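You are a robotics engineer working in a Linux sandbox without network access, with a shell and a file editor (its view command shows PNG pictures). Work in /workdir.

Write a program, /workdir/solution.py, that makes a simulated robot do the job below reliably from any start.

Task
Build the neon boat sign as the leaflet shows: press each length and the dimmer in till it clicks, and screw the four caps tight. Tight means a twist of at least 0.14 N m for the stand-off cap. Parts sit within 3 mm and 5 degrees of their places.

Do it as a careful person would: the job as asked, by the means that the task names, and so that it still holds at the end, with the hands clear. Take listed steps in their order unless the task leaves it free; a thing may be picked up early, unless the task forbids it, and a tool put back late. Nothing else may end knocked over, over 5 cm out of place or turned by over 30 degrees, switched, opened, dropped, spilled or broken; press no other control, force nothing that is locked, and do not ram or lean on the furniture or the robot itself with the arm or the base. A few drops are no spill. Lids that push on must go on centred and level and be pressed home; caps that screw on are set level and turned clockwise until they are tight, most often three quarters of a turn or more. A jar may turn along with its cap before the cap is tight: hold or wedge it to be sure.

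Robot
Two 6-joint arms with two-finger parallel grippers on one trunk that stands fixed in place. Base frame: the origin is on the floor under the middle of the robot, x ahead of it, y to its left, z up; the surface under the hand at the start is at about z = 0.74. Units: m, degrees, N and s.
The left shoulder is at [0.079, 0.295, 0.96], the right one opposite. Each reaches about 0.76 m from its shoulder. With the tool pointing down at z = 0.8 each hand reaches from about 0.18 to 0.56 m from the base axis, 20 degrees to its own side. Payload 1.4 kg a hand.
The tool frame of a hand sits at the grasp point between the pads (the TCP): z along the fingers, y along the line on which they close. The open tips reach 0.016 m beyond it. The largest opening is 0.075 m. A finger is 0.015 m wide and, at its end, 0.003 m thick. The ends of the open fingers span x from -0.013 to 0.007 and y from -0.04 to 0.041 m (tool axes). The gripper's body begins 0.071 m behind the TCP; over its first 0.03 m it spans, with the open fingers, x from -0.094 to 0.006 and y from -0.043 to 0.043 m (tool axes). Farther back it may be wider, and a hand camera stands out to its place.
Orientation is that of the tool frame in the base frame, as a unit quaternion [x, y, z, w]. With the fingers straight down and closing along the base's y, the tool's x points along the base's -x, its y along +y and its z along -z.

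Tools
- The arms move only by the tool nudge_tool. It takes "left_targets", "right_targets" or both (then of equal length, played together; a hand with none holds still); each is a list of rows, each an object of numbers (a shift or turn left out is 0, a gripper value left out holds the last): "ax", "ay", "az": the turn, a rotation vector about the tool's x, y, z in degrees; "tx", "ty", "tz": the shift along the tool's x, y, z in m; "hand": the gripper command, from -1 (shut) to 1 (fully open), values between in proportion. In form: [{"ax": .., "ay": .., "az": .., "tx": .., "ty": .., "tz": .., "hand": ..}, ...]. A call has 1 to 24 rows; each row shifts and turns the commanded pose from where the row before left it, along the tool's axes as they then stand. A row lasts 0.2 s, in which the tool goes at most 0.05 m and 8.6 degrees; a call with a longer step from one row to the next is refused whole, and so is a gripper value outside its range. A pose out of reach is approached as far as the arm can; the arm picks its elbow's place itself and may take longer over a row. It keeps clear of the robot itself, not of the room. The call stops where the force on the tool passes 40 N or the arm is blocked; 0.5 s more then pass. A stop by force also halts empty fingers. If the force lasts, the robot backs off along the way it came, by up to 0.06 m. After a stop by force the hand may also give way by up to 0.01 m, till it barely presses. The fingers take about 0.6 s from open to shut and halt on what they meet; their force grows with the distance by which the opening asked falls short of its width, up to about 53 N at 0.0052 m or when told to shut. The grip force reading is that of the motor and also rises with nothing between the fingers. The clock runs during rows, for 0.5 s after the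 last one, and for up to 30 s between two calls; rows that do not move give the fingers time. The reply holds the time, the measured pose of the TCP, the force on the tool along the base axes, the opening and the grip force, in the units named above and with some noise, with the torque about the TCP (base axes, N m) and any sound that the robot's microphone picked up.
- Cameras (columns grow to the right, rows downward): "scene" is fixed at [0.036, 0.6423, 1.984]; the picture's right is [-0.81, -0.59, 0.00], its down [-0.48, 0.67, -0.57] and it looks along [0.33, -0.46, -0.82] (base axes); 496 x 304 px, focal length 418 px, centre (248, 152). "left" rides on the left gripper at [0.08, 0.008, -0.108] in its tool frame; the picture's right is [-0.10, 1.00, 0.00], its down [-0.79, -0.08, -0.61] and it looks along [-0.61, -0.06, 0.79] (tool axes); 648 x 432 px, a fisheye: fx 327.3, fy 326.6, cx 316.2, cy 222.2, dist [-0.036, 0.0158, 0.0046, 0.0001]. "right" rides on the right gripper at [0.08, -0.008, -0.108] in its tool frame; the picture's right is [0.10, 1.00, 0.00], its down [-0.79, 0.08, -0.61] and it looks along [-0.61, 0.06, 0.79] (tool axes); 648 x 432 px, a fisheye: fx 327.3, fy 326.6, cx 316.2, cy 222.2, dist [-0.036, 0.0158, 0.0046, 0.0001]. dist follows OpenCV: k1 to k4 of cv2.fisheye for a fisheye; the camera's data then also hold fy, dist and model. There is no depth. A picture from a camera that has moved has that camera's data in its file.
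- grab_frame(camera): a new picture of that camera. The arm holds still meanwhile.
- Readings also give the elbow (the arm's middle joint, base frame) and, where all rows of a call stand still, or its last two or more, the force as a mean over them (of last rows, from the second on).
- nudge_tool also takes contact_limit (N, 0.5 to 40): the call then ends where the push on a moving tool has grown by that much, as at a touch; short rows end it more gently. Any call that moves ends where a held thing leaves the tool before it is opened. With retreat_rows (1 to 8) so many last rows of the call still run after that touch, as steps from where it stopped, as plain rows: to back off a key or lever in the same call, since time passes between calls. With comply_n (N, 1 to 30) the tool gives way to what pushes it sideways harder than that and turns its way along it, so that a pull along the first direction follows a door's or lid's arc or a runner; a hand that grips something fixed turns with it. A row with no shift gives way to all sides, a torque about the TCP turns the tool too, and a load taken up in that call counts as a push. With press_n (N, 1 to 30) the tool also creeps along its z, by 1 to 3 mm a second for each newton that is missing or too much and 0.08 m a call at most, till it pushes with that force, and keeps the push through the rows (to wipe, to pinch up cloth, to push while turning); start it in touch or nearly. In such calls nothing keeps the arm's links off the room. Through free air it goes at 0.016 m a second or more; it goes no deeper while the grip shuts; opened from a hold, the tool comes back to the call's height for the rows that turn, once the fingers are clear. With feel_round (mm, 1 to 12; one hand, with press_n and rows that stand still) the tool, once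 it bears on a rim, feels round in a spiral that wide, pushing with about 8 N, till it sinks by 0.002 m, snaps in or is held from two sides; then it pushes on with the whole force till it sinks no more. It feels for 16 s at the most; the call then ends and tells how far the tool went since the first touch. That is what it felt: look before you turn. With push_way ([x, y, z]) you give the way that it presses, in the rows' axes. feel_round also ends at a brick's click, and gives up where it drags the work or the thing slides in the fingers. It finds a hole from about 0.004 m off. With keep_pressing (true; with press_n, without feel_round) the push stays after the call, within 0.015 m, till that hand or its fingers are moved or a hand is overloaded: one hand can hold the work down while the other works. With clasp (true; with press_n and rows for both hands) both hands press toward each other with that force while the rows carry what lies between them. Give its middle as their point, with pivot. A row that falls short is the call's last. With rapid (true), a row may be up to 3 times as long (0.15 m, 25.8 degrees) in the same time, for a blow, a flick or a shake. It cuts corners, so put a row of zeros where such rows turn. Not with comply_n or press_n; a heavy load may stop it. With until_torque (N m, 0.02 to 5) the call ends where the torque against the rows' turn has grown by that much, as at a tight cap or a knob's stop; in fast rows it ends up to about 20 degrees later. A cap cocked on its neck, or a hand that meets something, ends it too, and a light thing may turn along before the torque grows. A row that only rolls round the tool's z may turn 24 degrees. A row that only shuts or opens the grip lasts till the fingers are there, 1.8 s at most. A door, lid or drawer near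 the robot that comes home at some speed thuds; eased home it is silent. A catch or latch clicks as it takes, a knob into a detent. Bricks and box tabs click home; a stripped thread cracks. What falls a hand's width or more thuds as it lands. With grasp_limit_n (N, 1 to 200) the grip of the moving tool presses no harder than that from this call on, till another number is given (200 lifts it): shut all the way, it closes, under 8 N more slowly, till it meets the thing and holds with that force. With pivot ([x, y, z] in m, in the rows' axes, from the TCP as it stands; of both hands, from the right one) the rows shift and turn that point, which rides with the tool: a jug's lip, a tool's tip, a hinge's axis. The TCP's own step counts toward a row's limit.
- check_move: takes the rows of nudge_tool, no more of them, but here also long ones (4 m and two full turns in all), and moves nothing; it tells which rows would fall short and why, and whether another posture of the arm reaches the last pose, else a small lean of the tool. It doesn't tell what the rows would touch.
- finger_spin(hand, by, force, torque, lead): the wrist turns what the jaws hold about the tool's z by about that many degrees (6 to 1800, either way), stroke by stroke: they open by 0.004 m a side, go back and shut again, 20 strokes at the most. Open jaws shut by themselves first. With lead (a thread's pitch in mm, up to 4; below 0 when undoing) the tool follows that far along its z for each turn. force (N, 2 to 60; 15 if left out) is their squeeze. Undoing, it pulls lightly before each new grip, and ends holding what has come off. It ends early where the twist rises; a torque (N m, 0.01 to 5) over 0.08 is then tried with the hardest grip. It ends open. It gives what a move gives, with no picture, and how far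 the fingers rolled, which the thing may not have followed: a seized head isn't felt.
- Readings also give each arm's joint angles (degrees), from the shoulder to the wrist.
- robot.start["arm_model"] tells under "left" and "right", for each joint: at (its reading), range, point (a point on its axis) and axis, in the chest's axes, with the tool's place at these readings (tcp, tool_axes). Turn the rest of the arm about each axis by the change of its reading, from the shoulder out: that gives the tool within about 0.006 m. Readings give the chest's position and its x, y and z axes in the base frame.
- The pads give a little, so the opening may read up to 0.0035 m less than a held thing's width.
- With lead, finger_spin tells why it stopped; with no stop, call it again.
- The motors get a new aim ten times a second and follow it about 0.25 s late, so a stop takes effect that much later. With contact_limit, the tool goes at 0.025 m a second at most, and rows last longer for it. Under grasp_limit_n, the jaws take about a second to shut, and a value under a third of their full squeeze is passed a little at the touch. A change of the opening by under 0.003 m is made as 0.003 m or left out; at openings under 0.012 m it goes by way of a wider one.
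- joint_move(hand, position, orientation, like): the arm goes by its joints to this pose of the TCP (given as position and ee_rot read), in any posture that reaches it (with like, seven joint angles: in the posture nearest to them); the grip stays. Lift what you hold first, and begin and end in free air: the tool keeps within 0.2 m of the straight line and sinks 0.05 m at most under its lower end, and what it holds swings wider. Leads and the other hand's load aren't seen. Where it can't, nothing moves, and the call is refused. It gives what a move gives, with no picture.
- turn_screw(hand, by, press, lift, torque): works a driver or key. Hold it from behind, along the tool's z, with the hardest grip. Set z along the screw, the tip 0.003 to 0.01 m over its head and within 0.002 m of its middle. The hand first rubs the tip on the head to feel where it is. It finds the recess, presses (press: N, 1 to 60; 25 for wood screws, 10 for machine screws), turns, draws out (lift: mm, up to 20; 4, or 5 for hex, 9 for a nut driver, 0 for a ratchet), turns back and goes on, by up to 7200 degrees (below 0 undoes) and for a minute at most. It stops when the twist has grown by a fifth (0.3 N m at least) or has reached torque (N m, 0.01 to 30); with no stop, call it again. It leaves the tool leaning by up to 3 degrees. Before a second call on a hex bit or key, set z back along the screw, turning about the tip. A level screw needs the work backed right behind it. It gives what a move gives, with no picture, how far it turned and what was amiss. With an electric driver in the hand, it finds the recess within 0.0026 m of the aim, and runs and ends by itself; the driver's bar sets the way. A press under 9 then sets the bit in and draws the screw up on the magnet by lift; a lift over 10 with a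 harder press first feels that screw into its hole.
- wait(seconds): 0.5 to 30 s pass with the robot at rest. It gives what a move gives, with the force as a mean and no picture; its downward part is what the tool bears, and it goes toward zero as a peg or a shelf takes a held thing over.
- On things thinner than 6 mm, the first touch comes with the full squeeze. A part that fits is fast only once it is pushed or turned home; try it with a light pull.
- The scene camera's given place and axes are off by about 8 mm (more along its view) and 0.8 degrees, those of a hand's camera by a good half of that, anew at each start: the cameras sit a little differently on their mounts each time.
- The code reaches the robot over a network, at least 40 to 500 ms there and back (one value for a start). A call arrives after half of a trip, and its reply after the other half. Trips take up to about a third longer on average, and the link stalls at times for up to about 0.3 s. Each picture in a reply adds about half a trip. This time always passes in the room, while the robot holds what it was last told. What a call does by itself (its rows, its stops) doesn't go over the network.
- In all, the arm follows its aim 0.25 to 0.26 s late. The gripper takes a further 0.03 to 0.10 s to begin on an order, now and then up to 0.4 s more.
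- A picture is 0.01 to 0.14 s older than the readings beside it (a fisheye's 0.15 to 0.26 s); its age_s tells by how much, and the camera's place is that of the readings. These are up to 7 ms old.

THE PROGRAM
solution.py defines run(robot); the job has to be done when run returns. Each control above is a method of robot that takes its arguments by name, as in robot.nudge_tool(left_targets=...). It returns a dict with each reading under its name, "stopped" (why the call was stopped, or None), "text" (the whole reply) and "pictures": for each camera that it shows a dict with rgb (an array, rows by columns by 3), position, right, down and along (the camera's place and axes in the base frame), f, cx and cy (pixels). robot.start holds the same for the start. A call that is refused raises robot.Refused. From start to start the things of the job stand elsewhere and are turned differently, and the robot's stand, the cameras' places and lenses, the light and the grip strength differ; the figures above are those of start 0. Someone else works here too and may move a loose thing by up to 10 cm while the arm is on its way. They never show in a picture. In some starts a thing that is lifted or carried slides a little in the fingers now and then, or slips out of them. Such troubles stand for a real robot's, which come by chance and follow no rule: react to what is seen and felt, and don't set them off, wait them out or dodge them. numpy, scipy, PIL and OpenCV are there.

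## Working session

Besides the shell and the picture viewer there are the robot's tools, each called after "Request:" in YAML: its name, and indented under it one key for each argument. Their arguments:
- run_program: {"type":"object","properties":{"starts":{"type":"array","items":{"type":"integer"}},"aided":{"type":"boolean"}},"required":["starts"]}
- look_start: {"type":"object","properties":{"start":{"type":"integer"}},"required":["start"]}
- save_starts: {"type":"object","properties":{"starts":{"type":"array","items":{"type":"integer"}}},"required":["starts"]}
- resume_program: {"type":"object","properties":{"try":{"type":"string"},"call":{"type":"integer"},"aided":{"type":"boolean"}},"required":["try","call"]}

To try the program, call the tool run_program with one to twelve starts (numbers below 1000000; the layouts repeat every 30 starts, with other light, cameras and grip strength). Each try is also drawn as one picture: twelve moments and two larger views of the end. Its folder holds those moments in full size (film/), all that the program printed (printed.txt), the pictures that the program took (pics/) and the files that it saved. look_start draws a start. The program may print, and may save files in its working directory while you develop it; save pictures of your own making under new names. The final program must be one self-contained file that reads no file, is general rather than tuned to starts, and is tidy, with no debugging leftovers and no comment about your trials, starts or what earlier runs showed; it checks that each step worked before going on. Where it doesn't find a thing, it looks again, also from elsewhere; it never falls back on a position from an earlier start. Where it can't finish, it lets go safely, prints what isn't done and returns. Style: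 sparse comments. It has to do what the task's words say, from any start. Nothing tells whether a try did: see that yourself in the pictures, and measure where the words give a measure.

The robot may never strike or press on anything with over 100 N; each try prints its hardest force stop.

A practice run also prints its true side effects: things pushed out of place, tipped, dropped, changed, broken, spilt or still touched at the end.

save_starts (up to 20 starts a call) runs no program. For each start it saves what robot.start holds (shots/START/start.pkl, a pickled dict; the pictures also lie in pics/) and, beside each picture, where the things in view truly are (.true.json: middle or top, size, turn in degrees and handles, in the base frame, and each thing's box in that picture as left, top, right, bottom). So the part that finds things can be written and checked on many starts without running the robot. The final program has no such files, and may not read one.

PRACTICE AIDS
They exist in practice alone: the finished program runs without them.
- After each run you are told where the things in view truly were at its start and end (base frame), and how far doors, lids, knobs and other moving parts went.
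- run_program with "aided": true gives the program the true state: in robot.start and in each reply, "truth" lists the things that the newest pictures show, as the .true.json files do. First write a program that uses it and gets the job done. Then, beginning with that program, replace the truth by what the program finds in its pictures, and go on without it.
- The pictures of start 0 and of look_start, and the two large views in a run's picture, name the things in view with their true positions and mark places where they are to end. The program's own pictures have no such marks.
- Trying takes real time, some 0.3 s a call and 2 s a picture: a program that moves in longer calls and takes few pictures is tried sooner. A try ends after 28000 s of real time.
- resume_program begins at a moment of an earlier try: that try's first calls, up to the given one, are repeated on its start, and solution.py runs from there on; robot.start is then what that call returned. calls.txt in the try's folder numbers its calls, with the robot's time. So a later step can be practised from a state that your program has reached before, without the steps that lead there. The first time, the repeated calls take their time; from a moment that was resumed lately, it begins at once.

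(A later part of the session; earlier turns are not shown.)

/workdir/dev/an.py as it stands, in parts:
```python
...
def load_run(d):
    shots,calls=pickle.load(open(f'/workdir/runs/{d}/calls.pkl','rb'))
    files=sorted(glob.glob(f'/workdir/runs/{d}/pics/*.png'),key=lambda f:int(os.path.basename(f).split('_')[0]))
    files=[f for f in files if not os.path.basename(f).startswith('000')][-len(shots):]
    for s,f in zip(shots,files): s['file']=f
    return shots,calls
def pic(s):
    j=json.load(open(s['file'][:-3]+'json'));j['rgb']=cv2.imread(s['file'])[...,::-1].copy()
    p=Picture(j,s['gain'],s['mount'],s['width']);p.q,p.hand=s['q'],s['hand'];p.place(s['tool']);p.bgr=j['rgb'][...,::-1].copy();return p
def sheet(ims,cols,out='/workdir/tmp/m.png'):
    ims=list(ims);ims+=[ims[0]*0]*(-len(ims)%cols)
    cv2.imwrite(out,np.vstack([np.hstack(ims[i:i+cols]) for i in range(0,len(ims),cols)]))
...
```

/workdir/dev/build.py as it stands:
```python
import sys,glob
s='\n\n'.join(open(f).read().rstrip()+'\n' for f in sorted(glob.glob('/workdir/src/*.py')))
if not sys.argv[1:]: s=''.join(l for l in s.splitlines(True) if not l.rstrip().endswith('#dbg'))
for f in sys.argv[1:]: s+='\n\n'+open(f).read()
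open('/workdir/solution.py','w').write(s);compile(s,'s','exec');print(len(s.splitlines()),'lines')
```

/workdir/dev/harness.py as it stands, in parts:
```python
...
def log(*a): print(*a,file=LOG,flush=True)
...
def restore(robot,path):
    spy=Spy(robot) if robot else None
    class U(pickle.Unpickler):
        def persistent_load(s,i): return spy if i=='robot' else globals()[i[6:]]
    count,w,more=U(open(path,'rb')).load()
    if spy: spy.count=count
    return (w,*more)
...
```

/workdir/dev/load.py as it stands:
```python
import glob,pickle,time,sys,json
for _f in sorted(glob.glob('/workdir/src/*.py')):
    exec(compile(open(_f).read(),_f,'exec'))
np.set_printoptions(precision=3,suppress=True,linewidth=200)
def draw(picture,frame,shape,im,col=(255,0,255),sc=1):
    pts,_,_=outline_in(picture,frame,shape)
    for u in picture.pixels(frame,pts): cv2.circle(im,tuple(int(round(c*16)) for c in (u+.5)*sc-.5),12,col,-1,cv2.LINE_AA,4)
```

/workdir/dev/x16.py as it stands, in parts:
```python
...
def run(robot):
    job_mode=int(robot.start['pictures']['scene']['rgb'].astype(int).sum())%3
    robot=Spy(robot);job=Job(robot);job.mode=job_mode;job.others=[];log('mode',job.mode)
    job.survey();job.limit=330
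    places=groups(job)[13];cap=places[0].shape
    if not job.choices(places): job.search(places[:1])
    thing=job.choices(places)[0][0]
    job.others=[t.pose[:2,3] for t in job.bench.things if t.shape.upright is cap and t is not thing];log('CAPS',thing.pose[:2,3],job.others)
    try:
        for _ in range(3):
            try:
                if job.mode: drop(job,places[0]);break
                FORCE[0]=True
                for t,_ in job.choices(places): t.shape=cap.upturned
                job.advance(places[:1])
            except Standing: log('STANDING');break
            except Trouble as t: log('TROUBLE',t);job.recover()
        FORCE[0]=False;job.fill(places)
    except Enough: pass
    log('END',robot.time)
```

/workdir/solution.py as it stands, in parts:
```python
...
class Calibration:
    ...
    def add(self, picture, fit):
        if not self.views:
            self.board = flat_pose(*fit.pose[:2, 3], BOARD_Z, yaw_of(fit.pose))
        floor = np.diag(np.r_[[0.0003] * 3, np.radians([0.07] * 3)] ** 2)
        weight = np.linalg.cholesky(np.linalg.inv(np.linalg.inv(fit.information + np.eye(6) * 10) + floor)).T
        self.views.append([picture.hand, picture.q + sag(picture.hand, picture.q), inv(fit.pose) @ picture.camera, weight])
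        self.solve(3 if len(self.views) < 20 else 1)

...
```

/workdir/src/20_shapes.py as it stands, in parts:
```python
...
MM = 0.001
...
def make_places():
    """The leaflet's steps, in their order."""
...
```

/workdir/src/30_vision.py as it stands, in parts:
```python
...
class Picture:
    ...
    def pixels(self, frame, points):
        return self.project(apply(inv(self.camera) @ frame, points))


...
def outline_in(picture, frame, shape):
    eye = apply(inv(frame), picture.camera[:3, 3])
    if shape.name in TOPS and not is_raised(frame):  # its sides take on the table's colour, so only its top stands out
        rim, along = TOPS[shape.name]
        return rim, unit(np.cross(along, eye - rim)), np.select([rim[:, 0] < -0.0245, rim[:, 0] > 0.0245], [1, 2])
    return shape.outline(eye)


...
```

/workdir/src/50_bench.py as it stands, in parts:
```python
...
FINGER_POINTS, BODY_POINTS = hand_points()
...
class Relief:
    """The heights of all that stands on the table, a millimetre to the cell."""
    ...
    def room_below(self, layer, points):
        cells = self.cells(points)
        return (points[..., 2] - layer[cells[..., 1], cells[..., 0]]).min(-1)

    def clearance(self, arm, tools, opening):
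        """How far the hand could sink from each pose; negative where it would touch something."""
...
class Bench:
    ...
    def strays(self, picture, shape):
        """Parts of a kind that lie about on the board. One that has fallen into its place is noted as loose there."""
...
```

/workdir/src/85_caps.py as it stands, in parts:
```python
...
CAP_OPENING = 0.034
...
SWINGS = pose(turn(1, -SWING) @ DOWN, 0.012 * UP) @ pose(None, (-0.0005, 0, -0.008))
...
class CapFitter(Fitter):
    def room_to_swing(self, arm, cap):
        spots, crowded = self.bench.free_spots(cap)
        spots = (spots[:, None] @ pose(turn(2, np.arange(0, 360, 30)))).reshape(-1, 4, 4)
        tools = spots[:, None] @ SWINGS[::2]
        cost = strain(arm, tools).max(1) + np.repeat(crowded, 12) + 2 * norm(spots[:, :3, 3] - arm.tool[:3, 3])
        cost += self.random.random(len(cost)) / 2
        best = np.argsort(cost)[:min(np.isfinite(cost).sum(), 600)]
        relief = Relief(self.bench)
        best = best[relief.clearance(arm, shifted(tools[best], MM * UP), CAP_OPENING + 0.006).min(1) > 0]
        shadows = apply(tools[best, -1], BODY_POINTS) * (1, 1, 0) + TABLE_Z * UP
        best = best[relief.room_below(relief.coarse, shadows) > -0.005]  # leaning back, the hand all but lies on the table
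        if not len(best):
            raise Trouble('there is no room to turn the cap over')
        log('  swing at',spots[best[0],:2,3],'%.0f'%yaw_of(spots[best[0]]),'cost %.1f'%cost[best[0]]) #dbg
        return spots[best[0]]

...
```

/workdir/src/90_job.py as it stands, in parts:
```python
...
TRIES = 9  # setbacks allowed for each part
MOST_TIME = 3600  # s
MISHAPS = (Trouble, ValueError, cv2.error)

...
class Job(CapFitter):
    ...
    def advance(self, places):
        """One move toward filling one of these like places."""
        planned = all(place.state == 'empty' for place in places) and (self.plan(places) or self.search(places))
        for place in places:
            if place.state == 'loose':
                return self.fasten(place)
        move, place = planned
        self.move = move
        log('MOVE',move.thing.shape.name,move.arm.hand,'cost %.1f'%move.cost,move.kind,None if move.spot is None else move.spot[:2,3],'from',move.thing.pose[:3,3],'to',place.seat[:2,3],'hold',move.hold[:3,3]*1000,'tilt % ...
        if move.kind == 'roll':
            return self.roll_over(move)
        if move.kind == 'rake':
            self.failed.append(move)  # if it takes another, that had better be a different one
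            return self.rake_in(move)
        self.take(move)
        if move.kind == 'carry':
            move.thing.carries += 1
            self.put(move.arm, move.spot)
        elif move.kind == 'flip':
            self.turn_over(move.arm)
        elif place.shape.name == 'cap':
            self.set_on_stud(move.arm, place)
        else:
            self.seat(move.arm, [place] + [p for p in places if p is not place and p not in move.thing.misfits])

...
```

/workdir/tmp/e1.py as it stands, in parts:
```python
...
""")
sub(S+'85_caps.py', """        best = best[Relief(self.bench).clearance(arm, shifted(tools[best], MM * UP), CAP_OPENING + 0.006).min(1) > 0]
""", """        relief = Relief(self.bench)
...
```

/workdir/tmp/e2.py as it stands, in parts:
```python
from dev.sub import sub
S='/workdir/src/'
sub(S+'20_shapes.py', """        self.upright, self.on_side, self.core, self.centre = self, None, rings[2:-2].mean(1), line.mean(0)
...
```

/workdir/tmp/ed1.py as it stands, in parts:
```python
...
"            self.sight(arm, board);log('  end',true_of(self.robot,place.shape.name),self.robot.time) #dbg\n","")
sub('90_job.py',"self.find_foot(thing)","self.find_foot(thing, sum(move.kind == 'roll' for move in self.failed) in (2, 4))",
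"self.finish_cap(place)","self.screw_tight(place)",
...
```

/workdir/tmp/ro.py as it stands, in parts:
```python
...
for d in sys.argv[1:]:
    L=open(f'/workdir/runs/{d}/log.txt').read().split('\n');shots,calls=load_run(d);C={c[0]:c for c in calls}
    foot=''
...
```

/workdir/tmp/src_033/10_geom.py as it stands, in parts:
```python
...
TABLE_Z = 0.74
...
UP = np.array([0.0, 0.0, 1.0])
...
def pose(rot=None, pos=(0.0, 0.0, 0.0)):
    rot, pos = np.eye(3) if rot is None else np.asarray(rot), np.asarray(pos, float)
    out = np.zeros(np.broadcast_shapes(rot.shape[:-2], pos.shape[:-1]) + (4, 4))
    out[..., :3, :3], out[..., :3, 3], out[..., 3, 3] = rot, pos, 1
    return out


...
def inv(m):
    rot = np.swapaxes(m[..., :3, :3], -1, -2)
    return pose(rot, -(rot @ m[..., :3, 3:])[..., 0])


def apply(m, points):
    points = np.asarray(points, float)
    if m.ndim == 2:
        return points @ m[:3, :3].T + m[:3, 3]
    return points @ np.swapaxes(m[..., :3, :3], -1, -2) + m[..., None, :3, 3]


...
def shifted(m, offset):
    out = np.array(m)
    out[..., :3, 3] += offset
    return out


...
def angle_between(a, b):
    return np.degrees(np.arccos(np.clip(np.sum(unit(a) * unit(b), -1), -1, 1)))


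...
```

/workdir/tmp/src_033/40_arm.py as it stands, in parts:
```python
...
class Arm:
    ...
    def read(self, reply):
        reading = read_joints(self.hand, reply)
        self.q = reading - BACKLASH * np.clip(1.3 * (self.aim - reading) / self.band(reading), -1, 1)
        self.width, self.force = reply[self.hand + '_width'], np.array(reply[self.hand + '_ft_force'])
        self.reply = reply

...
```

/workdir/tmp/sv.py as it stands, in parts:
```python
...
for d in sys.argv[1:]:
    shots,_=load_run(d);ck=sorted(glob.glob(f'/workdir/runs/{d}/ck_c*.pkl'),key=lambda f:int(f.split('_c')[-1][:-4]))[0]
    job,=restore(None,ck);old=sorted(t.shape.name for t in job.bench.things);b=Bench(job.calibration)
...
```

```bash
cd /workdir; for s in runs/034_start*; do echo "== $s"; grep -E "^(mode|MOVE|TROUBLE|LOST|END|Trace|DROPPED|STANDING|ON STUD)|search|TIPPED" $s/log.txt | sed -E 's/ to \[.*tilt/ tilt/; s/array//g; s/ \[\(\[.*$//' | cut -c1-130; done
```

```text
== runs/034_start72
mode 2
TROUBLE stopped in row 6 (right hand): the held thing left the tool; the commanded pose is now the measured one
Traceback (most recent call last):
== runs/034_start73
mode 2
DROPPED -65.39359240706611 [ 0.39 -0.19  0.82] 108.4
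  search 27 [ 0.39 -0.19] [('cap', ([ 0.71, -0.7 ,  0.74])), ('cap', ([ 0.57, -0.57,  0.74])), ('cap', ([ 0.5 , -0.54,  0.74])), (
MOVE standing cap left cost 2.5 flip None from [0.39 0.12 0.77] tilt 0 t 112.1 call 64
TROUBLE the standing cap does not lie where it was seen 
MOVE standing cap left cost 2.9 flip None from [ 0.38 -0.19  0.77] tilt 28 t 120.5 call 67
  TIPPED cap -38.0 [0.32 0.55] t 147.3
MOVE standing cap left cost 3.2 flip None from [0.42 0.13 0.77] tilt 28 t 150.2 call 85
TROUBLE the standing cap does not lie where it was seen 
MOVE cap left cost 0.0 seat None from [0.32 0.55 0.74] tilt 12 t 154.5 call 87
ON STUD 194.8
END 194.8
== runs/034_start74
mode 0
MOVE cap right cost 2.5 flip None from [ 0.37 -0.34  0.74] tilt 0 t 85.6 call 52
TROUBLE there is no room to turn the cap over
MOVE cap right cost 2.5 flip None from [ 0.37 -0.36  0.74] tilt 0 t 111.8 call 66
TROUBLE there is no room to turn the cap over
MOVE cap right cost 2.5 flip None from [ 0.37 -0.36  0.74] tilt 0 t 130.1 call 80
TROUBLE there is no room to turn the cap over
MOVE cap right cost 2.5 flip None from [ 0.39 -0.36  0.74] tilt 0 t 149.5 call 94
TROUBLE the cap rests on another side than expected 
MOVE cap right cost 0.2 seat None from [ 0.39 -0.36  0.74] tilt 12 t 152.0 call 96
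TROUBLE stopped in row 6 (right hand): the held thing left the tool; the commanded pose is now the measured one 
  search 39 [ 0.39 -0.36] [('cap', ([ 0.59, -0.58,  0.74])), ('cap', ([ 0.64, -0.52,  0.74])), ('cap', ([ 0.45, -0.4 ,  0.74])), (
MOVE cap right cost 0.2 seat None from [ 0.39 -0.36  0.74] tilt 12 t 167.3 call 106
ON STUD 205.7
END 205.7
== runs/034_start75
mode 2
DROPPED 47.33529728031966 [ 0.51 -0.27  0.82] 101.9
  search 27 [ 0.51 -0.27] [('cap', ([ 0.34, -0.53,  0.74])), ('cap', ([ 0.56, -0.67,  0.74])), ('cap', ([ 0.38, -0.48,  0.74])), (
MOVE cap right cost 3.2 flip None from [ 0.6  -0.21  0.74] tilt 33 t 105.2 call 64
  TIPPED cap 33.76567129896278 [ 0.29 -0.5 ] t 126.2
  TIPPED standing cap 48.0 [ 0.3  -0.51] t 142.0
  TIPPED cap 48.0 [ 0.29 -0.5 ] t 159.1
MOVE cap right cost 0.1 seat None from [ 0.29 -0.5   0.74] tilt 0 t 162.3 call 100
ON STUD 198.6
END 198.6
== runs/034_start76
mode 2
DROPPED 36.60616886870734 [ 0.61 -0.29  0.81] 135.2
  search 26 [ 0.61 -0.29] [('cap', ([ 0.35, -0.44,  0.74])), ('cap', ([ 0.56, -0.59,  0.74])), ('cap', ([ 0.63, -0.3 ,  0.77]))] [
MOVE cap right cost 4.2 carry [ 0.61 -0.41] from [ 0.63 -0.3   0.77] tilt 24 t 138.1 call 63
TROUBLE the fingers have missed the cap 
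MOVE cap right cost 4.9 carry [ 0.49 -0.41] from [ 0.64 -0.3   0.77] tilt 24 t 160.3 call 73
TROUBLE the cap has moved 
MOVE cap right cost 5.9 carry [ 0.49 -0.46] from [ 0.65 -0.3   0.77] tilt 24 t 163.7 call 75
TROUBLE the cap does not lie where it was seen 
  search 31 [ 0.61 -0.29] [('cap', ([ 0.35, -0.44,  0.74])), ('cap', ([ 0.56, -0.59,  0.74])), ('standing cap', ([ 0.64, -0.31,  0
MOVE standing cap right cost 5.8 flip None from [ 0.64 -0.31  0.77] tilt 31 t 170.9 call 79
TROUBLE there is no room to turn the cap over 
MOVE standing cap right cost 3.7 flip None from [ 0.61 -0.41  0.74] tilt 24 t 206.0 call 96
TROUBLE there is no room to turn the cap over 
MOVE standing cap right cost 5.2 flip None from [ 0.61 -0.41  0.74] tilt 24 t 236.7 call 113
TROUBLE there is no room to turn the cap over 
MOVE standing cap right cost 5.0 flip None from [ 0.6  -0.41  0.74] tilt 50 t 268.8 call 131
TROUBLE there is no room to turn the cap over 
MOVE standing cap right cost 6.5 flip None from [ 0.63 -0.41  0.74] tilt 50 t 295.9 call 146
TROUBLE the standing cap does not lie where it was seen 
  search 49 [ 0.61 -0.29] [('cap', ([ 0.35, -0.44,  0.74])), ('cap', ([ 0.56, -0.59,  0.74]))] []
  search 50 [ 0.61 -0.29] [('cap', ([ 0.35, -0.44,  0.74])), ('cap', ([ 0.56, -0.59,  0.74]))] []
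  search 51 [ 0.61 -0.29] [('cap', ([ 0.35, -0.44,  0.74])), ('cap', ([ 0.56, -0.59,  0.74]))] []
  search 52 [ 0.63 -0.41] [('cap', ([ 0.35, -0.44,  0.74])), ('cap', ([ 0.56, -0.59,  0.74])), ('cap', ([ 0.6 , -0.14,  0.77]))] [
  search 53 [ 0.63 -0.41] [('cap', ([ 0.35, -0.44,  0.74])), ('cap', ([ 0.56, -0.59,  0.74])), ('cap', ([ 0.6 , -0.14,  0.77])), (
MOVE standing cap right cost 4.6 flip None from [ 0.64 -0.39  0.74] tilt 50 t 328.5 call 158
TROUBLE there is no room to turn the cap over 
END 362.4
== runs/034_start77
mode 2
DROPPED 35.88797209276576 [ 0.61 -0.18  0.82] 96.0
  search 27 [ 0.61 -0.18] [('cap', ([0.37, 0.59, 0.74])), ('cap', ([ 0.38, -0.44,  0.74])), ('cap', ([ 0.57, -0.47,  0.74])), ('ca
MOVE standing cap left cost 3.0 flip None from [0.65 0.07 0.78] tilt 33 t 98.6 call 65
TROUBLE the standing cap does not lie where it was seen 
  search 29 [ 0.61 -0.18] [('cap', ([0.37, 0.59, 0.74])), ('cap', ([ 0.38, -0.44,  0.74])), ('cap', ([ 0.57, -0.47,  0.74])), ('ca
MOVE cap right cost 4.4 carry [ 0.49 -0.34] from [ 0.62 -0.17  0.77] tilt 28 t 120.5 call 71
MOVE cap left cost 9.4 carry [0.39 0.5 ] from [0.61 0.08 0.78] tilt 54 t 144.4 call 88
TROUBLE the cap does not lie where it was seen 
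MOVE cap right cost 0.0 seat None from [ 0.48 -0.34  0.74] tilt 12 t 154.0 call 92
ON STUD 198.3
END 198.3
== runs/034_start78
mode 0
MOVE cap right cost 2.9 flip None from [ 0.62 -0.3   0.74] tilt 28 t 82.7 call 52
  TIPPED cap 28.323001454815092 [ 0.32 -0.55] t 110.3
  TIPPED standing cap 48.0 [ 0.32 -0.55] t 126.8
STANDING
  search 31 [ 0.32 -0.55] [('cap', ([ 0.69, -0.43,  0.74])), ('cap', ([ 0.69, -0.27,  0.74])), ('standing cap', ([ 0.32, -0.55,  0
MOVE standing cap right cost 2.8 flip None from [ 0.32 -0.55  0.74] tilt 0 t 133.9 call 80
  TIPPED cap 48.0 [ 0.32 -0.55] t 155.6
MOVE cap right cost 0.1 seat None from [ 0.32 -0.55  0.74] tilt 0 t 158.9 call 94
TROUBLE the cap does not lie where it was seen 
MOVE cap right cost 2.5 flip None from [ 0.32 -0.54  0.74] tilt 0 t 163.0 call 96
  TIPPED cap 0.3469849423844595 [ 0.29 -0.62] t 180.2
  TIPPED standing cap 48.0 [ 0.3  -0.63] t 195.5
  TIPPED cap 48.0 [ 0.3  -0.62] t 212.3
MOVE cap right cost 0.1 seat None from [ 0.3  -0.62  0.74] tilt 0 t 215.2 call 130
TROUBLE the board is not where it was 
MOVE cap right cost 0.1 seat None from [ 0.32 -0.48  0.74] tilt 0 t 263.1 call 162
ON STUD 299.3
END 299.3
== runs/034_start79
mode 2
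DROPPED 34.90774277438523 [ 0.57 -0.3   0.81] 131.3
  search 26 [ 0.57 -0.3 ] [('cap', ([ 0.41, -0.63,  0.74])), ('cap', ([ 0.62, -0.59,  0.74])), ('cap', ([ 0.57, -0.46,  0.74])), (
MOVE cap right cost 4.0 carry [ 0.61 -0.41] from [ 0.6  -0.29  0.77] tilt 33 t 134.8 call 66
TROUBLE the cap has moved 
MOVE cap right cost 6.4 carry [ 0.54 -0.53] from [ 0.61 -0.29  0.76] tilt 45 t 138.5 call 68
TROUBLE the fingers have missed the cap 
MOVE cap right cost 5.2 carry [ 0.54 -0.53] from [ 0.6  -0.29  0.76] tilt 41 t 157.7 call 78
TROUBLE the cap has moved 
MOVE cap right cost 5.8 carry [ 0.54 -0.53] from [ 0.61 -0.28  0.77] tilt 41 t 162.2 call 80
MOVE cap right cost 0.7 seat None from [ 0.54 -0.53  0.74] tilt 24 t 189.7 call 95
ON STUD 275.5
END 275.5
== runs/034_start80
mode 2
DROPPED -49.28667710340911 [ 0.29 -0.27  0.82] 106.2
  search 27 [ 0.29 -0.27] [('cap', ([ 0.64, -0.48,  0.74])), ('cap', ([ 0.55, -0.43,  0.74])), ('cap', ([ 0.62, -0.12,  0.74])), (
MOVE cap right cost 3.2 carry [ 0.46 -0.38] from [ 0.28 -0.26  0.77] tilt 0 t 108.7 call 65
MOVE cap right cost 0.0 seat None from [ 0.46 -0.38  0.74] tilt 12 t 130.1 call 79
ON STUD 173.7
END 173.7
== runs/034_start81
mode 2
DROPPED 47.910935850306316 [ 0.49 -0.05  0.81] 113.3
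  search 27 [ 0.49 -0.05] [('cap', ([ 0.6 , -0.33,  0.74])), ('cap', ([ 0.29, -0.33,  0.74])), ('cap', ([ 0.43, -0.23,  0.74]))]
  search 28 [ 0.49 -0.05] [('cap', ([ 0.6 , -0.33,  0.74])), ('cap', ([ 0.29, -0.33,  0.74])), ('cap', ([ 0.43, -0.23,  0.74]))]
  search 29 [ 0.49 -0.05] [('cap', ([ 0.6 , -0.33,  0.74])), ('cap', ([ 0.29, -0.33,  0.74])), ('cap', ([ 0.43, -0.23,  0.74]))] [
  search 30 [ 0.5 -0.2] [('cap', ([ 0.6 , -0.33,  0.74])), ('cap', ([ 0.29, -0.33,  0.74])), ('cap', ([ 0.43, -0.23,  0.74]))] []
  search 31 [ 0.5 -0.2] [('cap', ([ 0.29, -0.33,  0.74])), ('cap', ([ 0.6 , -0.33,  0.74])), ('cap', ([ 0.43, -0.23,  0.74]))] []
  search 32 [ 0.5 -0.2] [('cap', ([ 0.29, -0.33,  0.74])), ('cap', ([ 0.6 , -0.33,  0.74])), ('cap', ([ 0.43, -0.23,  0.74]))] []
  search 33 [ 0.46 -0.09] [('cap', ([ 0.29, -0.33,  0.74])), ('cap', ([ 0.6 , -0.33,  0.74])), ('cap', ([ 0.43, -0.23,  0.74]))] [
  search 34 [0.46 0.09] [('cap', ([ 0.29, -0.33,  0.74])), ('cap', ([ 0.6 , -0.33,  0.74])), ('cap', ([ 0.43, -0.23,  0.74])), ('c
MOVE cap left cost 4.2 flip None from [0.61 0.15 0.74] tilt 37 t 158.5 call 85
  TIPPED cap 35.6176925033717 [0.44 0.55] t 187.1
  TIPPED standing cap 48.0 [0.44 0.55] t 206.0
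  TIPPED cap 48.0 [0.44 0.55] t 224.0
MOVE cap left cost 0.0 seat None from [0.44 0.55 0.74] tilt 12 t 227.1 call 125
ON STUD 278.7
END 278.7
== runs/034_start82
mode 0
MOVE cap right cost 2.5 flip None from [ 0.56 -0.45  0.74] tilt 12 t 80.5 call 49
  TIPPED cap 12.469843428325639 [ 0.32 -0.22] t 104.8
  TIPPED standing cap 48.0 [ 0.32 -0.22] t 121.0
STANDING
  search 28 [ 0.32 -0.22] [('cap', ([ 0.33, -0.59,  0.74])), ('cap', ([ 0.43, -0.61,  0.74])), ('cap', ([ 0.51, -0.57,  0.74])), (
MOVE standing cap right cost 2.8 flip None from [ 0.33 -0.22  0.74] tilt 0 t 128.3 call 75
  TIPPED cap 48.0 [ 0.32 -0.21] t 150.0
MOVE cap right cost 0.1 seat None from [ 0.32 -0.21  0.74] tilt 0 t 153.6 call 90
TROUBLE the cap rests on another side than expected 
MOVE cap right cost 2.6 flip None from [ 0.32 -0.22  0.74] tilt 0 t 158.1 call 92
  TIPPED cap -0.49834888820967504 [ 0.32 -0.22] t 179.4
  TIPPED standing cap 48.0 [ 0.31 -0.21] t 194.7
  TIPPED cap 48.0 [ 0.32 -0.21] t 212.0
MOVE cap right cost 0.2 seat None from [ 0.32 -0.21  0.74] tilt 0 t 215.4 call 127
ON STUD 255.4
END 255.4
== runs/034_start83
mode 0
MOVE cap right cost 2.5 flip None from [ 0.48 -0.22  0.74] tilt 0 t 80.2 call 52
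  TIPPED cap 0.3298803823471716 [ 0.46 -0.36] t 103.2
  TIPPED standing cap 48.0 [ 0.46 -0.36] t 117.8
STANDING
  search 31 [ 0.46 -0.36] [('cap', ([ 0.59, -0.47,  0.74])), ('cap', ([ 0.61, -0.21,  0.74])), ('cap', ([ 0.36, -0.41,  0.74])), (
MOVE standing cap right cost 2.8 flip None from [ 0.46 -0.36  0.74] tilt 0 t 124.6 call 78
  TIPPED cap 48.0 [ 0.46 -0.36] t 142.3
MOVE cap right cost 0.2 seat None from [ 0.46 -0.36  0.74] tilt 12 t 145.1 call 92
TROUBLE the cap rests on another side than expected 
MOVE cap right cost 2.6 flip None from [ 0.46 -0.36  0.74] tilt 0 t 149.5 call 94
  TIPPED cap -0.05608780697733577 [ 0.44 -0.36] t 169.5
  TIPPED standing cap 48.0 [ 0.44 -0.36] t 185.2
  TIPPED cap 48.0 [ 0.44 -0.36] t 202.7
MOVE cap right cost 0.3 seat None from [ 0.44 -0.36  0.74] tilt 12 t 205.7 call 132
ON STUD 249.0
END 249.0
```

```bash
cd /workdir; for s in 72 74; do grep -B7 "TROUBLE stopped" runs/034_start$s/log.txt | cut -c1-160; done
cat > tmp/q1.py <<'E'
exec(open('/workdir/dev/an.py').read())
for d in ('034_start72','034_start74','033_start62','032_start32','032_start51','032_start36'):
  shots,calls=load_run(d)
  for i,c in enumerate(calls):
    if 'left the tool' in c[3].get('text',''):
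      print(d)
      for c in calls[i-3:i+2]:
        r=c[3]
        if c[1]=='grab_frame': print('  ',c[0],'look');continue
        h='right' if 'right_targets' in c[2] or c[2].get('hand')=='right' else 'left'
        print('  ',c[0],c[1],len(c[2].get(h+'_targets',[])),r['time_s'],r[h+'_position'],r[h+'_width'],r[h+'_grip_force'],[l for l in r['text'].splitlines() if 'sound' in l or 'hear' in l])
E
python3 tmp/q1.py
```

```text
  overlook slant 21 tilt 0 back 0.09 cost 0.0
  ways [26.2]
  spot 24 cap 42 0.88 sd 0.9 [ 1.17 -0.4   0.67  0.01 -0.01  0.  ]
  close 31 0.65 [-0.75  0.32  0.22  0.03 -0.01  0.  ] open 0.045 z 0.9
  grip miss [ 0.96 -0.06 -0.71  0.09  0.42 -0.04]
  hold 26 w 23.7 24 0.86 0.82 doubt 69 85 [-0.51  0.21 -0.11  0.05  0.05  0.05]
  #61 nudge_tool: stopped in row 6 (right hand): the held thing left the tool; the commanded pose is now the measured one
TROUBLE stopped in row 6 (right hand): the held thing left the tool; the commanded pose is now the measured one
MOVE cap right cost 0.2 seat None from [ 0.39 -0.36  0.74] to [ 0.16 -0.12] hold [-1.11  1.93 19.4 ] tilt 12 t 152.0 call 96
  overlook slant 34 tilt 0 back 0.09 cost 0.1
  ways [12.7]
  spot 37 cap 46 0.96 sd 1.6 [ 1.09  0.88 -0.01 -0.01 -0.01  0.  ]
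  close 33 0.69 [-0.33  0.87  0.68 -0.02 -0.06  0.  ] open 0.045 z 0.7
  grip miss [-0.27  1.45 -0.77 -0.24  0.18  0.28]
  #103 nudge_tool: stopped in row 6 (right hand): the held thing left the tool; the commanded pose is now the measured one
TROUBLE stopped in row 6 (right hand): the held thing left the tool; the commanded pose is now the measured one 
034_start72
   58 nudge_tool 1 92.4 [0.295, -0.2934, 0.7589] 0.0237 42.1 []
   59 nudge_tool 6 94.2 [0.2962, -0.2932, 0.7986] 0.0237 41.3 []
   60 look
   61 nudge_tool 13 97.0 [0.3524, -0.1151, 0.8361] 0.0 0.1 []
034_start74
   100 look
   101 nudge_tool 4 160.1 [0.3865, -0.3563, 0.7591] 0.0448 0.2 []
   102 nudge_tool 1 161.2 [0.3866, -0.3562, 0.7589] 0.0237 50.3 []
   103 nudge_tool 6 163.4 [0.3866, -0.3558, 0.7997] 0.0 37.5 []
   104 joint_move 0 164.4 [0.3866, -0.3557, 0.7996] 0.0 36.7 []
033_start62
   103 nudge_tool 1 168.2 [0.4595, -0.4622, 0.7593] 0.0239 45.4 []
   104 nudge_tool 5 169.9 [0.4589, -0.4616, 0.8013] 0.0239 45.5 []
   105 look
   106 nudge_tool 15 172.8 [0.4556, -0.4668, 0.8034] 0.0004 0.2 []
   107 joint_move 0 173.8 [0.4554, -0.4671, 0.8034] 0.0004 0.0 []
032_start32
   694 nudge_tool 3 1074.1 [0.4816, -0.4063, 0.7563] 0.0445 0.2 []
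   695 nudge_tool 3 1075.3 [0.4862, -0.4079, 0.762] 0.0445 0.1 []
   696 nudge_tool 1 1076.7 [0.4901, -0.409, 0.7638] 0.0238 42.5 []
   697 nudge_tool 5 1078.9 [0.4907, -0.4082, 0.8054] 0.001 0.1 []
   698 joint_move 0 1080.3 [0.4908, -0.408, 0.8053] 0.001 0.1 []
032_start51
   884 nudge_tool 4 1540.5 [0.341, -0.0973, 0.7582] 0.0452 0.1 []
   885 nudge_tool 3 1541.8 [0.3457, -0.1023, 0.7632] 0.0454 0.2 []
   886 nudge_tool 1 1543.3 [0.3459, -0.1024, 0.7633] 0.0239 42.7 []
   887 nudge_tool 5 1545.7 [0.3471, -0.1018, 0.8064] 0.0 43.4 []
   888 joint_move 0 1547.4 [0.347, -0.1017, 0.8063] 0.0 43.0 []
032_start51
   1686 nudge_tool 3 2630.2 [0.5053, 0.3875, 0.7567] 0.045 0.1 []
   1687 nudge_tool 3 2631.6 [0.5059, 0.388, 0.7594] 0.045 0.0 []
   1688 nudge_tool 1 2633.0 [0.5059, 0.3877, 0.7596] 0.0238 44.3 []
   1689 nudge_tool 5 2635.1 [0.5081, 0.3888, 0.8023] 0.0 0.1 []
   1690 joint_move 0 2636.1 [0.5081, 0.389, 0.8022] 0.0 0.0 []
032_start51
   1790 nudge_tool 2 2756.7 [0.5035, 0.3431, 0.7498] 0.045 0.1 []
   1791 nudge_tool 3 2758.0 [0.5049, 0.343, 0.7504] 0.045 0.0 []
   1792 nudge_tool 1 2759.5 [0.5062, 0.343, 0.7504] 0.0239 43.4 []
   1793 nudge_tool 5 2761.5 [0.507, 0.3425, 0.7934] 0.0006 0.1 []
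   1794 joint_move 0 2762.5 [0.507, 0.3422, 0.7933] 0.0006 0.1 []
032_start36
   488 nudge_tool 1 793.9 [0.5383, -0.3579, 0.7711] 0.0091 38.9 []
   489 nudge_tool 5 795.8 [0.5366, -0.3583, 0.8143] 0.0091 40.3 []
   490 look
   491 nudge_tool 17 797.3 [0.5365, -0.3563, 0.8138] 0.0 43.5 []
   492 joint_move 0 798.4 [0.5365, -0.3565, 0.8137] 0.0 43.7 []
```

```bash
cd /workdir; cat > tmp/q3.py <<'E'
exec(open('/workdir/dev/an.py').read())
import re
ims=[];N=0
for d in sorted(glob.glob('runs/032_start*')):
    d=d[5:];shots,_=load_run(d)
    cks=sorted(glob.glob(f'runs/{d}/ck_c*.pkl'),key=lambda f:int(re.findall(r'ck_c(\d+)',f)[0]))
    txt=open(f'runs/{d}/log.txt').read()
    ns=[int(n) for n in re.findall(r'search (\d+)',txt[txt.find('MOVE cap'):])][:14]+([] if d[-2:] in('51',) else list(range(len(shots)-4,len(shots))))
    job,=restore(None,cks[-1]);b=job.bench;fresh=make_places()
    for p,f in zip(b.places,fresh):
        p.shape=f.shape
    cap=fresh[-1].shape
    for n in ns:
        if n>=len(shots)-4:
            for p in b.places: p.state='seated'
        p=pic(shots[n]);N+=1
        for t in b.strays(p,cap):
            print(d,n,t.shape.name,apply(inv(b.board),t.pose[:3,3])*1000,'tilt %.0f'%angle_between(t.pose[:3,2],UP),'dist %.2f'%t.distance)
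            u,v=p.pixels(t.pose,np.array([[0,0,.008]]))[0];im=cv2.resize(cv2.getRectSubPix(p.bgr,(100,100),(float(u),float(v))),(200,200),interpolation=cv2.INTER_CUBIC)
            for a in p.pixels(t.pose,outline_in(p,t.pose,t.shape)[0]): cv2.circle(im,tuple(int(c) for c in (a-(u,v))*2+100),1,(255,0,255),-1)
            cv2.putText(im,d[9:]+' %d'%n,(4,14),0,.5,(0,255,255),1);ims.append(im)
print(N,'pictures')
if ims: sheet(ims[:24],6)
E
python3 tmp/q3.py
```

```text
032_start54 272 cap [123.44 132.88   0.21] tilt 28 dist 0.44
73 pictures
```

```bash
cd /workdir; cat > tmp/e3.py <<'E'
from dev.sub import sub
S='/workdir/src/'
sub(S+'85_caps.py', """        cost += self.random.random(len(cost)) / 2
        best = np.argsort(cost)[:min(np.isfinite(cost).sum(), 600)]
        relief = Relief(self.bench)
        best = best[relief.clearance(arm, shifted(tools[best], MM * UP), CAP_OPENING + 0.006).min(1) > 0]
        shadows = apply(tools[best, -1], BODY_POINTS) * (1, 1, 0) + TABLE_Z * UP
        best = best[relief.room_below(relief.coarse, shadows) > -0.005]  # leaning back, the hand all but lies on the table
""", """        shadows = apply(tools[:, -1], BODY_POINTS) * (1, 1, 0) + TABLE_Z * UP  # leaning back, the hand all but lies on the table
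        cost += 10 * (relief.room_below(relief.coarse, shadows) < -0.005) + self.random.random(len(cost)) / 2
        best = np.argsort(cost)[:min(np.isfinite(cost).sum(), 1200)]
        best = best[relief.clearance(arm, shifted(tools[best], MM * UP), CAP_OPENING + 0.006).min(1) > 0]
""", """        tools = spots[:, None] @ SWINGS[::2]
""", """        tools, relief = spots[:, None] @ SWINGS[::2], Relief(self.bench)
""")
sub(S+'90_job.py','MOST_TIME = 3600','MOST_TIME = 4000','MISHAPS = (Trouble, ValueError, cv2.error)','MISHAPS = (Trouble, ValueError, IndexError, cv2.error)')
E
PYTHONPATH=/workdir python3 tmp/e3.py
cat > tmp/q4.py <<'E'
exec(open('/workdir/dev/an.py').read())
import re,time
for d in ['034_start74','034_start76']+[x[5:] for x in sorted(glob.glob('runs/032_start*'))]:
    cks=sorted(glob.glob(f'runs/{d}/ck_c*.pkl'),key=lambda f:int(re.findall(r'ck_c(\d+)',f)[0]))
    job,=restore(None,cks[-4] if d[:3]=='032' else cks[1]);cap=job.bench.places[-1].shape
    for arm in job.arms.values():
        t=time.time()
        try: job.room_to_swing(arm,cap)
        except Trouble as e: print('  ',e)
        print(d,arm.hand,'%.1f s'%(time.time()-t))
E
OMP_NUM_THREADS=1 python3 tmp/q4.py | paste - - | cut -c1-120
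for f in 010_start0 015_start4 016_start0 016_start4 017_start2 018_start0 020_start10 029_start17; do echo == $f; grep -E "^(MOVE|TROUBLE|LOST)|PRESSED|left the tool|slipped" runs/$f/log.txt | grep -v "^  #" | grep -B1 -A4 -E "left the tool|slipped" | cut -c1-90 | head -8; done
```

```text
  swing at [0.46 0.46] -60 cost 1.4	034_start74 left 0.3 s
  swing at [ 0.27 -0.55] 30 cost 11.2	034_start74 right 0.2 s
  swing at [0.37 0.41] 90 cost 1.1	034_start76 left 0.2 s
  swing at [ 0.32 -0.53] 30 cost 11.4	034_start76 right 0.2 s
  swing at [0.39 0.36] -60 cost 1.0	032_start32 left 0.3 s
  swing at [ 0.34 -0.43] -90 cost 1.0	032_start32 right 0.3 s
  swing at [0.44 0.17] 60 cost 1.0	032_start33 left 0.3 s
  swing at [ 0.3  -0.53] 30 cost 1.1	032_start33 right 0.3 s
  swing at [0.37 0.29] 60 cost 0.9	032_start36 left 0.3 s
  swing at [ 0.34 -0.5 ] 30 cost 1.0	032_start36 right 0.3 s
  swing at [0.34 0.12] 30 cost 0.8	032_start40 left 0.3 s
  swing at [ 0.32 -0.58] -120 cost 1.2	032_start40 right 0.3 s
  swing at [0.37 0.31] 60 cost 0.9	032_start42 left 0.3 s
  swing at [ 0.37 -0.41] -90 cost 1.2	032_start42 right 0.3 s
  swing at [0.39 0.31] 60 cost 0.8	032_start48 left 0.3 s
  swing at [ 0.32 -0.46] 30 cost 0.9	032_start48 right 0.3 s
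  swing at [0.32 0.5 ] -30 cost 1.2	032_start51 left 0.4 s
  swing at [ 0.37 -0.48] 30 cost 0.9	032_start51 right 0.3 s
  swing at [0.44 0.41] -60 cost 1.0	032_start53 left 0.3 s
  swing at [ 0.25 -0.58] -120 cost 0.9	032_start53 right 0.3 s
  swing at [0.42 0.22] 60 cost 1.0	032_start54 left 0.4 s
  swing at [ 0.34 -0.55] 30 cost 1.1	032_start54 right 0.3 s
  swing at [0.37 0.31] 60 cost 0.8	032_start55 left 0.3 s
  swing at [ 0.34 -0.46] 30 cost 1.0	032_start55 right 0.3 s
  swing at [0.34 0.14] 30 cost 0.8	032_start57 left 0.4 s
  swing at [ 0.25 -0.58] -120 cost 0.9	032_start57 right 0.3 s
  swing at [0.39 0.38] -60 cost 1.1	032_start59 left 0.3 s
  swing at [ 0.32 -0.55] 30 cost 1.1	032_start59 right 0.3 s
== 010_start0
<run_path>.Trouble: the move was stopped: stopped in row 2 (right hand): the held thing le
== 015_start4
MOVE deck line left cost 3.2 spot [0.51 0.29] flip True from [0.5  0.26] hold [ 0.55 -3.31
TROUBLE the move was stopped: stopped in row 21 (left hand): the held thing left the tool;
MOVE deck line left cost 2.9 spot [0.54 0.29] flip True from [0.52 0.31] hold [-0.55 -3.31
MOVE deck line left cost 0.2 spot None flip False from [0.54 0.29] hold [-0.55  0.   18.5 
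TROUBLE the deck line does not lie as it was seen
== 016_start0
MOVE deck line left cost 0.6 seat None from [0.47 0.21] hold [-8.55  0.   18.5 ] tilt 0 t 
TROUBLE the move was stopped: stopped in row 1 (left hand): the held thing left the tool; 
MOVE deck line left cost 0.6 seat None from [0.47 0.21] hold [ 8.55 -0.   18.5 ] tilt 0 t 
TROUBLE the deck line does not lie where it was seen
MOVE deck line left cost 3.6 seat None from [0.5 0.2] hold [-45.77  -0.    19.4 ] tilt 12 
  PRESSED deck line True
== 016_start4
MOVE gull right cost 1.7 seat None from [ 0.3  -0.18] hold [-7.19 -3.36 26.06] tilt 24 t 1
TROUBLE the move was stopped: stopped in row 3 (right hand): the held thing left the tool;
MOVE gull right cost 1.6 seat None from [ 0.41 -0.57] hold [-7.19 -3.36 26.06] tilt 24 t 1
TROUBLE the gull does not go into its place
MOVE gull right cost 1.5 seat None from [ 0.56 -0.29] hold [-7.19 -3.36 26.06] tilt 24 t 2
TROUBLE the move was stopped: stopped in row 3 (right hand): the held thing left the tool;
== 017_start2
== 018_start0
== 020_start10
== 029_start17
```

```bash
cd /workdir; python3 dev/build.py; cat src/10_geom.py | grep -v '#dbg$'; python3 - <<'E'
import ast,re,collections
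s=open('/workdir/solution.py').read();t=ast.parse(s)
names=collections.Counter(re.findall(r'[A-Za-z_]\w*',s))
defs=set()
for n in ast.walk(t):
    if isinstance(n,(ast.FunctionDef,ast.ClassDef)): defs.add(n.name)
    if isinstance(n,ast.Name) and isinstance(n.ctx,ast.Store): defs.add(n.id)
    if isinstance(n,ast.Attribute) and isinstance(n.ctx,ast.Store): defs.add(n.attr)
    if isinstance(n,ast.arg): defs.add(n.arg)
print('once:',[d for d in defs if names[d]<2])
for f in ast.walk(t):
    if isinstance(f,ast.FunctionDef):
        st={n.id for n in ast.walk(f) if isinstance(n,ast.Name) and isinstance(n.ctx,ast.Store)}|{a.arg for a in f.args.args}
        ld={n.id for n in ast.walk(f) if isinstance(n,ast.Name) and isinstance(n.ctx,ast.Load)}
        u=st-ld-{'_','self'}
        if u: print('unused in',f.name,u)
print('long',sum(len(l)>135 for l in s.splitlines()),max(map(len,s.splitlines())))
print([w for w in ('log(','SHOTS','S6','true_of','dbg','truth','open(','probe') if w in s])
E
python3 -m pyflakes solution.py 2>&1 | head
```

```text
2594 lines
"""Builds the neon boat sign with two arms, working from the hand cameras."""
import contextlib
import copy
import functools
import itertools
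import re

import cv2
import numpy as np
from scipy.spatial.transform import Rotation

TABLE_Z = 0.74
BOARD_Z = 0.7665
UP = np.array([0.0, 0.0, 1.0])
DOWN = np.diag([-1.0, 1.0, -1.0])
SIDE = {'left': 1, 'right': -1}


class Trouble(Exception):
    """A step did not work out; it may be tried again."""


# ---------------------------------------------------------------- geometry

def pose(rot=None, pos=(0.0, 0.0, 0.0)):
    rot, pos = np.eye(3) if rot is None else np.asarray(rot), np.asarray(pos, float)
    out = np.zeros(np.broadcast_shapes(rot.shape[:-2], pos.shape[:-1]) + (4, 4))
    out[..., :3, :3], out[..., :3, 3], out[..., 3, 3] = rot, pos, 1
    return out


def turn(axis, degrees):
    a = np.radians(degrees)
    i, j = (axis + 1) % 3, (axis + 2) % 3
    out = np.zeros(np.shape(a) + (3, 3))
    out[..., axis, axis] = 1
    out[..., i, i] = out[..., j, j] = np.cos(a)
    out[..., j, i], out[..., i, j] = np.sin(a), -np.sin(a)
    return out


def inv(m):
    rot = np.swapaxes(m[..., :3, :3], -1, -2)
    return pose(rot, -(rot @ m[..., :3, 3:])[..., 0])


def apply(m, points):
    points = np.asarray(points, float)
    if m.ndim == 2:
        return points @ m[:3, :3].T + m[:3, 3]
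    return points @ np.swapaxes(m[..., :3, :3], -1, -2) + m[..., None, :3, 3]


def twist(x):
    return pose(Rotation.from_rotvec(x[3:]).as_matrix(), x[:3])


def untwist(m):
    return np.concatenate([m[..., :3, 3], Rotation.from_matrix(m[..., :3, :3]).as_rotvec()], -1)


def shifted(m, offset):
    out = np.array(m)
    out[..., :3, 3] += offset
    return out


def flat_pose(x, y, z, yaw):
    return pose(turn(2, yaw), np.stack(np.broadcast_arrays(x, y, z), -1))


def yaw_of(m):
    return np.degrees(np.arctan2(m[..., 1, 0], m[..., 0, 0]))


def unit(v):
    return v / np.maximum(np.linalg.norm(v, axis=-1, keepdims=True), 1e-12)


def norm(v):
    return np.linalg.norm(v, axis=-1)


def angle_between(a, b):
    return np.degrees(np.arccos(np.clip(np.sum(unit(a) * unit(b), -1), -1, 1)))


def blend(a, b, count):
    """Poses on the straight way from a to b, without a."""
    t = np.arange(1, count + 1)[:, None] / count
    spin = untwist(inv(a) @ b)[3:]
    return pose(a[:3, :3] @ Rotation.from_rotvec(spin * t).as_matrix(), a[:3, 3] + t * (b[:3, 3] - a[:3, 3]))


def grid(*axes):
    return np.stack(np.meshgrid(*axes, indexing='ij'), -1).reshape(-1, len(axes))


# ---------------------------------------------------------------- kinematics

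JOINT_AXES = (2, 1, 1, 1, 2, 0)
LINKS = ((0.02, 0, 0), (0, 0, 0.264), (0.245, 0, 0.06), (0.0741, 0, 0), (0, 0, 0))
FLANGE = pose([[0, 0, 1], [0, 1, 0], [-1, 0, 0]], (0.1663, 0, -0.044))
LINK_MASSES = ((1, 1.47, (0, 0, 0.13)), (2, 0.98, (0.12, 0, 0.055)), (3, 0.47, (0.055, 0, 0.03)),
               (4, 0.4, (0, 0, 0)), (5, 0.75, (0.07, 0, -0.01)))
HAND_BALLS = np.array([(0.063, 0, -0.115, 0.039), (-0.03, 0, -0.057, 0.08)])  # centre and radius
BASE_CORNER = (0.158, 0.425, 0.845)


def arm_root(hand):
    return np.array([0.06, 0.3 * SIDE[hand], 0.96])


def link_frames(hand, q):
    frames = [pose(turn(2, q[..., 0]), arm_root(hand))]
    for j in range(1, 6):
        frames.append(frames[-1] @ pose(turn(JOINT_AXES[j], q[..., j]), LINKS[j - 1]))
    return frames


def forward(hand, q):
    return link_frames(hand, q)[-1] @ FLANGE


def inverse(hand, m):
    """Joint angles for tool poses; NaN where the arm is too short."""
    rot = m[..., :3, :3]
    wrist = m[..., :3, 3] - 0.1663 * rot[..., 2] - 0.044 * rot[..., 0] - arm_root(hand)
    q1 = np.degrees(np.arctan2(wrist[..., 1], wrist[..., 0]))
    local = turn(2, -q1) @ rot
    q5 = np.degrees(np.arcsin(np.clip(local[..., 1, 2], -1, 1)))
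    pitch = np.arctan2(-local[..., 2, 2], local[..., 0, 2])
    rest = turn(2, -q5) @ turn(1, -np.degrees(pitch)) @ local
    q6 = np.degrees(np.arctan2(rest[..., 2, 1], rest[..., 1, 1]))
    out = np.hypot(wrist[..., 0], wrist[..., 1]) - 0.02 - 0.0741 * np.cos(pitch)
    high = wrist[..., 2] + 0.0741 * np.sin(pitch)
    a, b, d = 0.264, np.hypot(0.245, 0.06), np.hypot(out, high)
    with np.errstate(invalid='ignore'):
        q2 = np.degrees(np.arctan2(out, high) - np.arccos((a * a + d * d - b * b) / (2 * a * d)))
        q3 = np.degrees(np.pi / 2 - np.arccos((a * a + b * b - d * d) / (2 * a * b)) + np.arctan2(0.06, 0.245))
    return np.stack([q1, q2, q3, np.degrees(pitch) - q2 - q3, q5, q6], -1)


def jacobian(hand, q, point=None):
    """Rows: shift of the point (m) and turn (rad) for one radian of each joint."""
    frames = link_frames(hand, q)
    point = (frames[-1] @ FLANGE)[..., :3, 3] if point is None else point
    axes = [f[..., :3, a] for f, a in zip(frames, JOINT_AXES)]
    return np.stack([np.concatenate([np.cross(a, point - f[..., :3, 3]), a], -1) for a, f in zip(axes, frames)], -1)


def off_body(hand, q):
    """The room between the hand and the robot's base or the arm's post, as the robot itself reckons it."""
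    balls = apply(forward(hand, q), HAND_BALLS[:, :3])
    base, post = norm((abs(balls) - BASE_CORNER).clip(0)), norm(balls[..., :2] - arm_root(hand)[:2]) - 0.053
    return (np.minimum(base, post) - HAND_BALLS[:, 3]).min(-1)


def weight_torque(hand, q):
    frames = link_frames(hand, q)
    torque, mass, moment = np.zeros(np.shape(q)), 0.0, 0.0
    for j, m, centre in LINK_MASSES[::-1]:
        mass += m
        moment = moment + m * (frames[j][..., :3, :3] @ np.array(centre, float) + frames[j][..., :3, 3])
        lever, axis = moment - mass * frames[j][..., :3, 3], frames[j][..., :3, JOINT_AXES[j]]
        torque[..., j] = 9.81 * (lever[..., 0] * axis[..., 1] - lever[..., 1] * axis[..., 0])
    return torque


def read_joints(hand, reply):
    """Joint readings, sharpened by the finer reading of the tool's position."""
    j, side = reply[hand + '_joint angles'], SIDE[hand]
    q = np.array([-side * j[0], j[1], j[3] - 90, j[4], side * (j[5] - 90), -side * j[6]])
    jac = np.radians(jacobian(hand, q)[:3])
    miss = np.array(reply[hand + '_position']) - forward(hand, q)[:3, 3]
    return q + jac.T @ np.linalg.solve(jac @ jac.T + np.eye(3) * 0.002 ** 2, miss)

once: []
long 4 140
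[]
python3.13: No module named pyflakes
```

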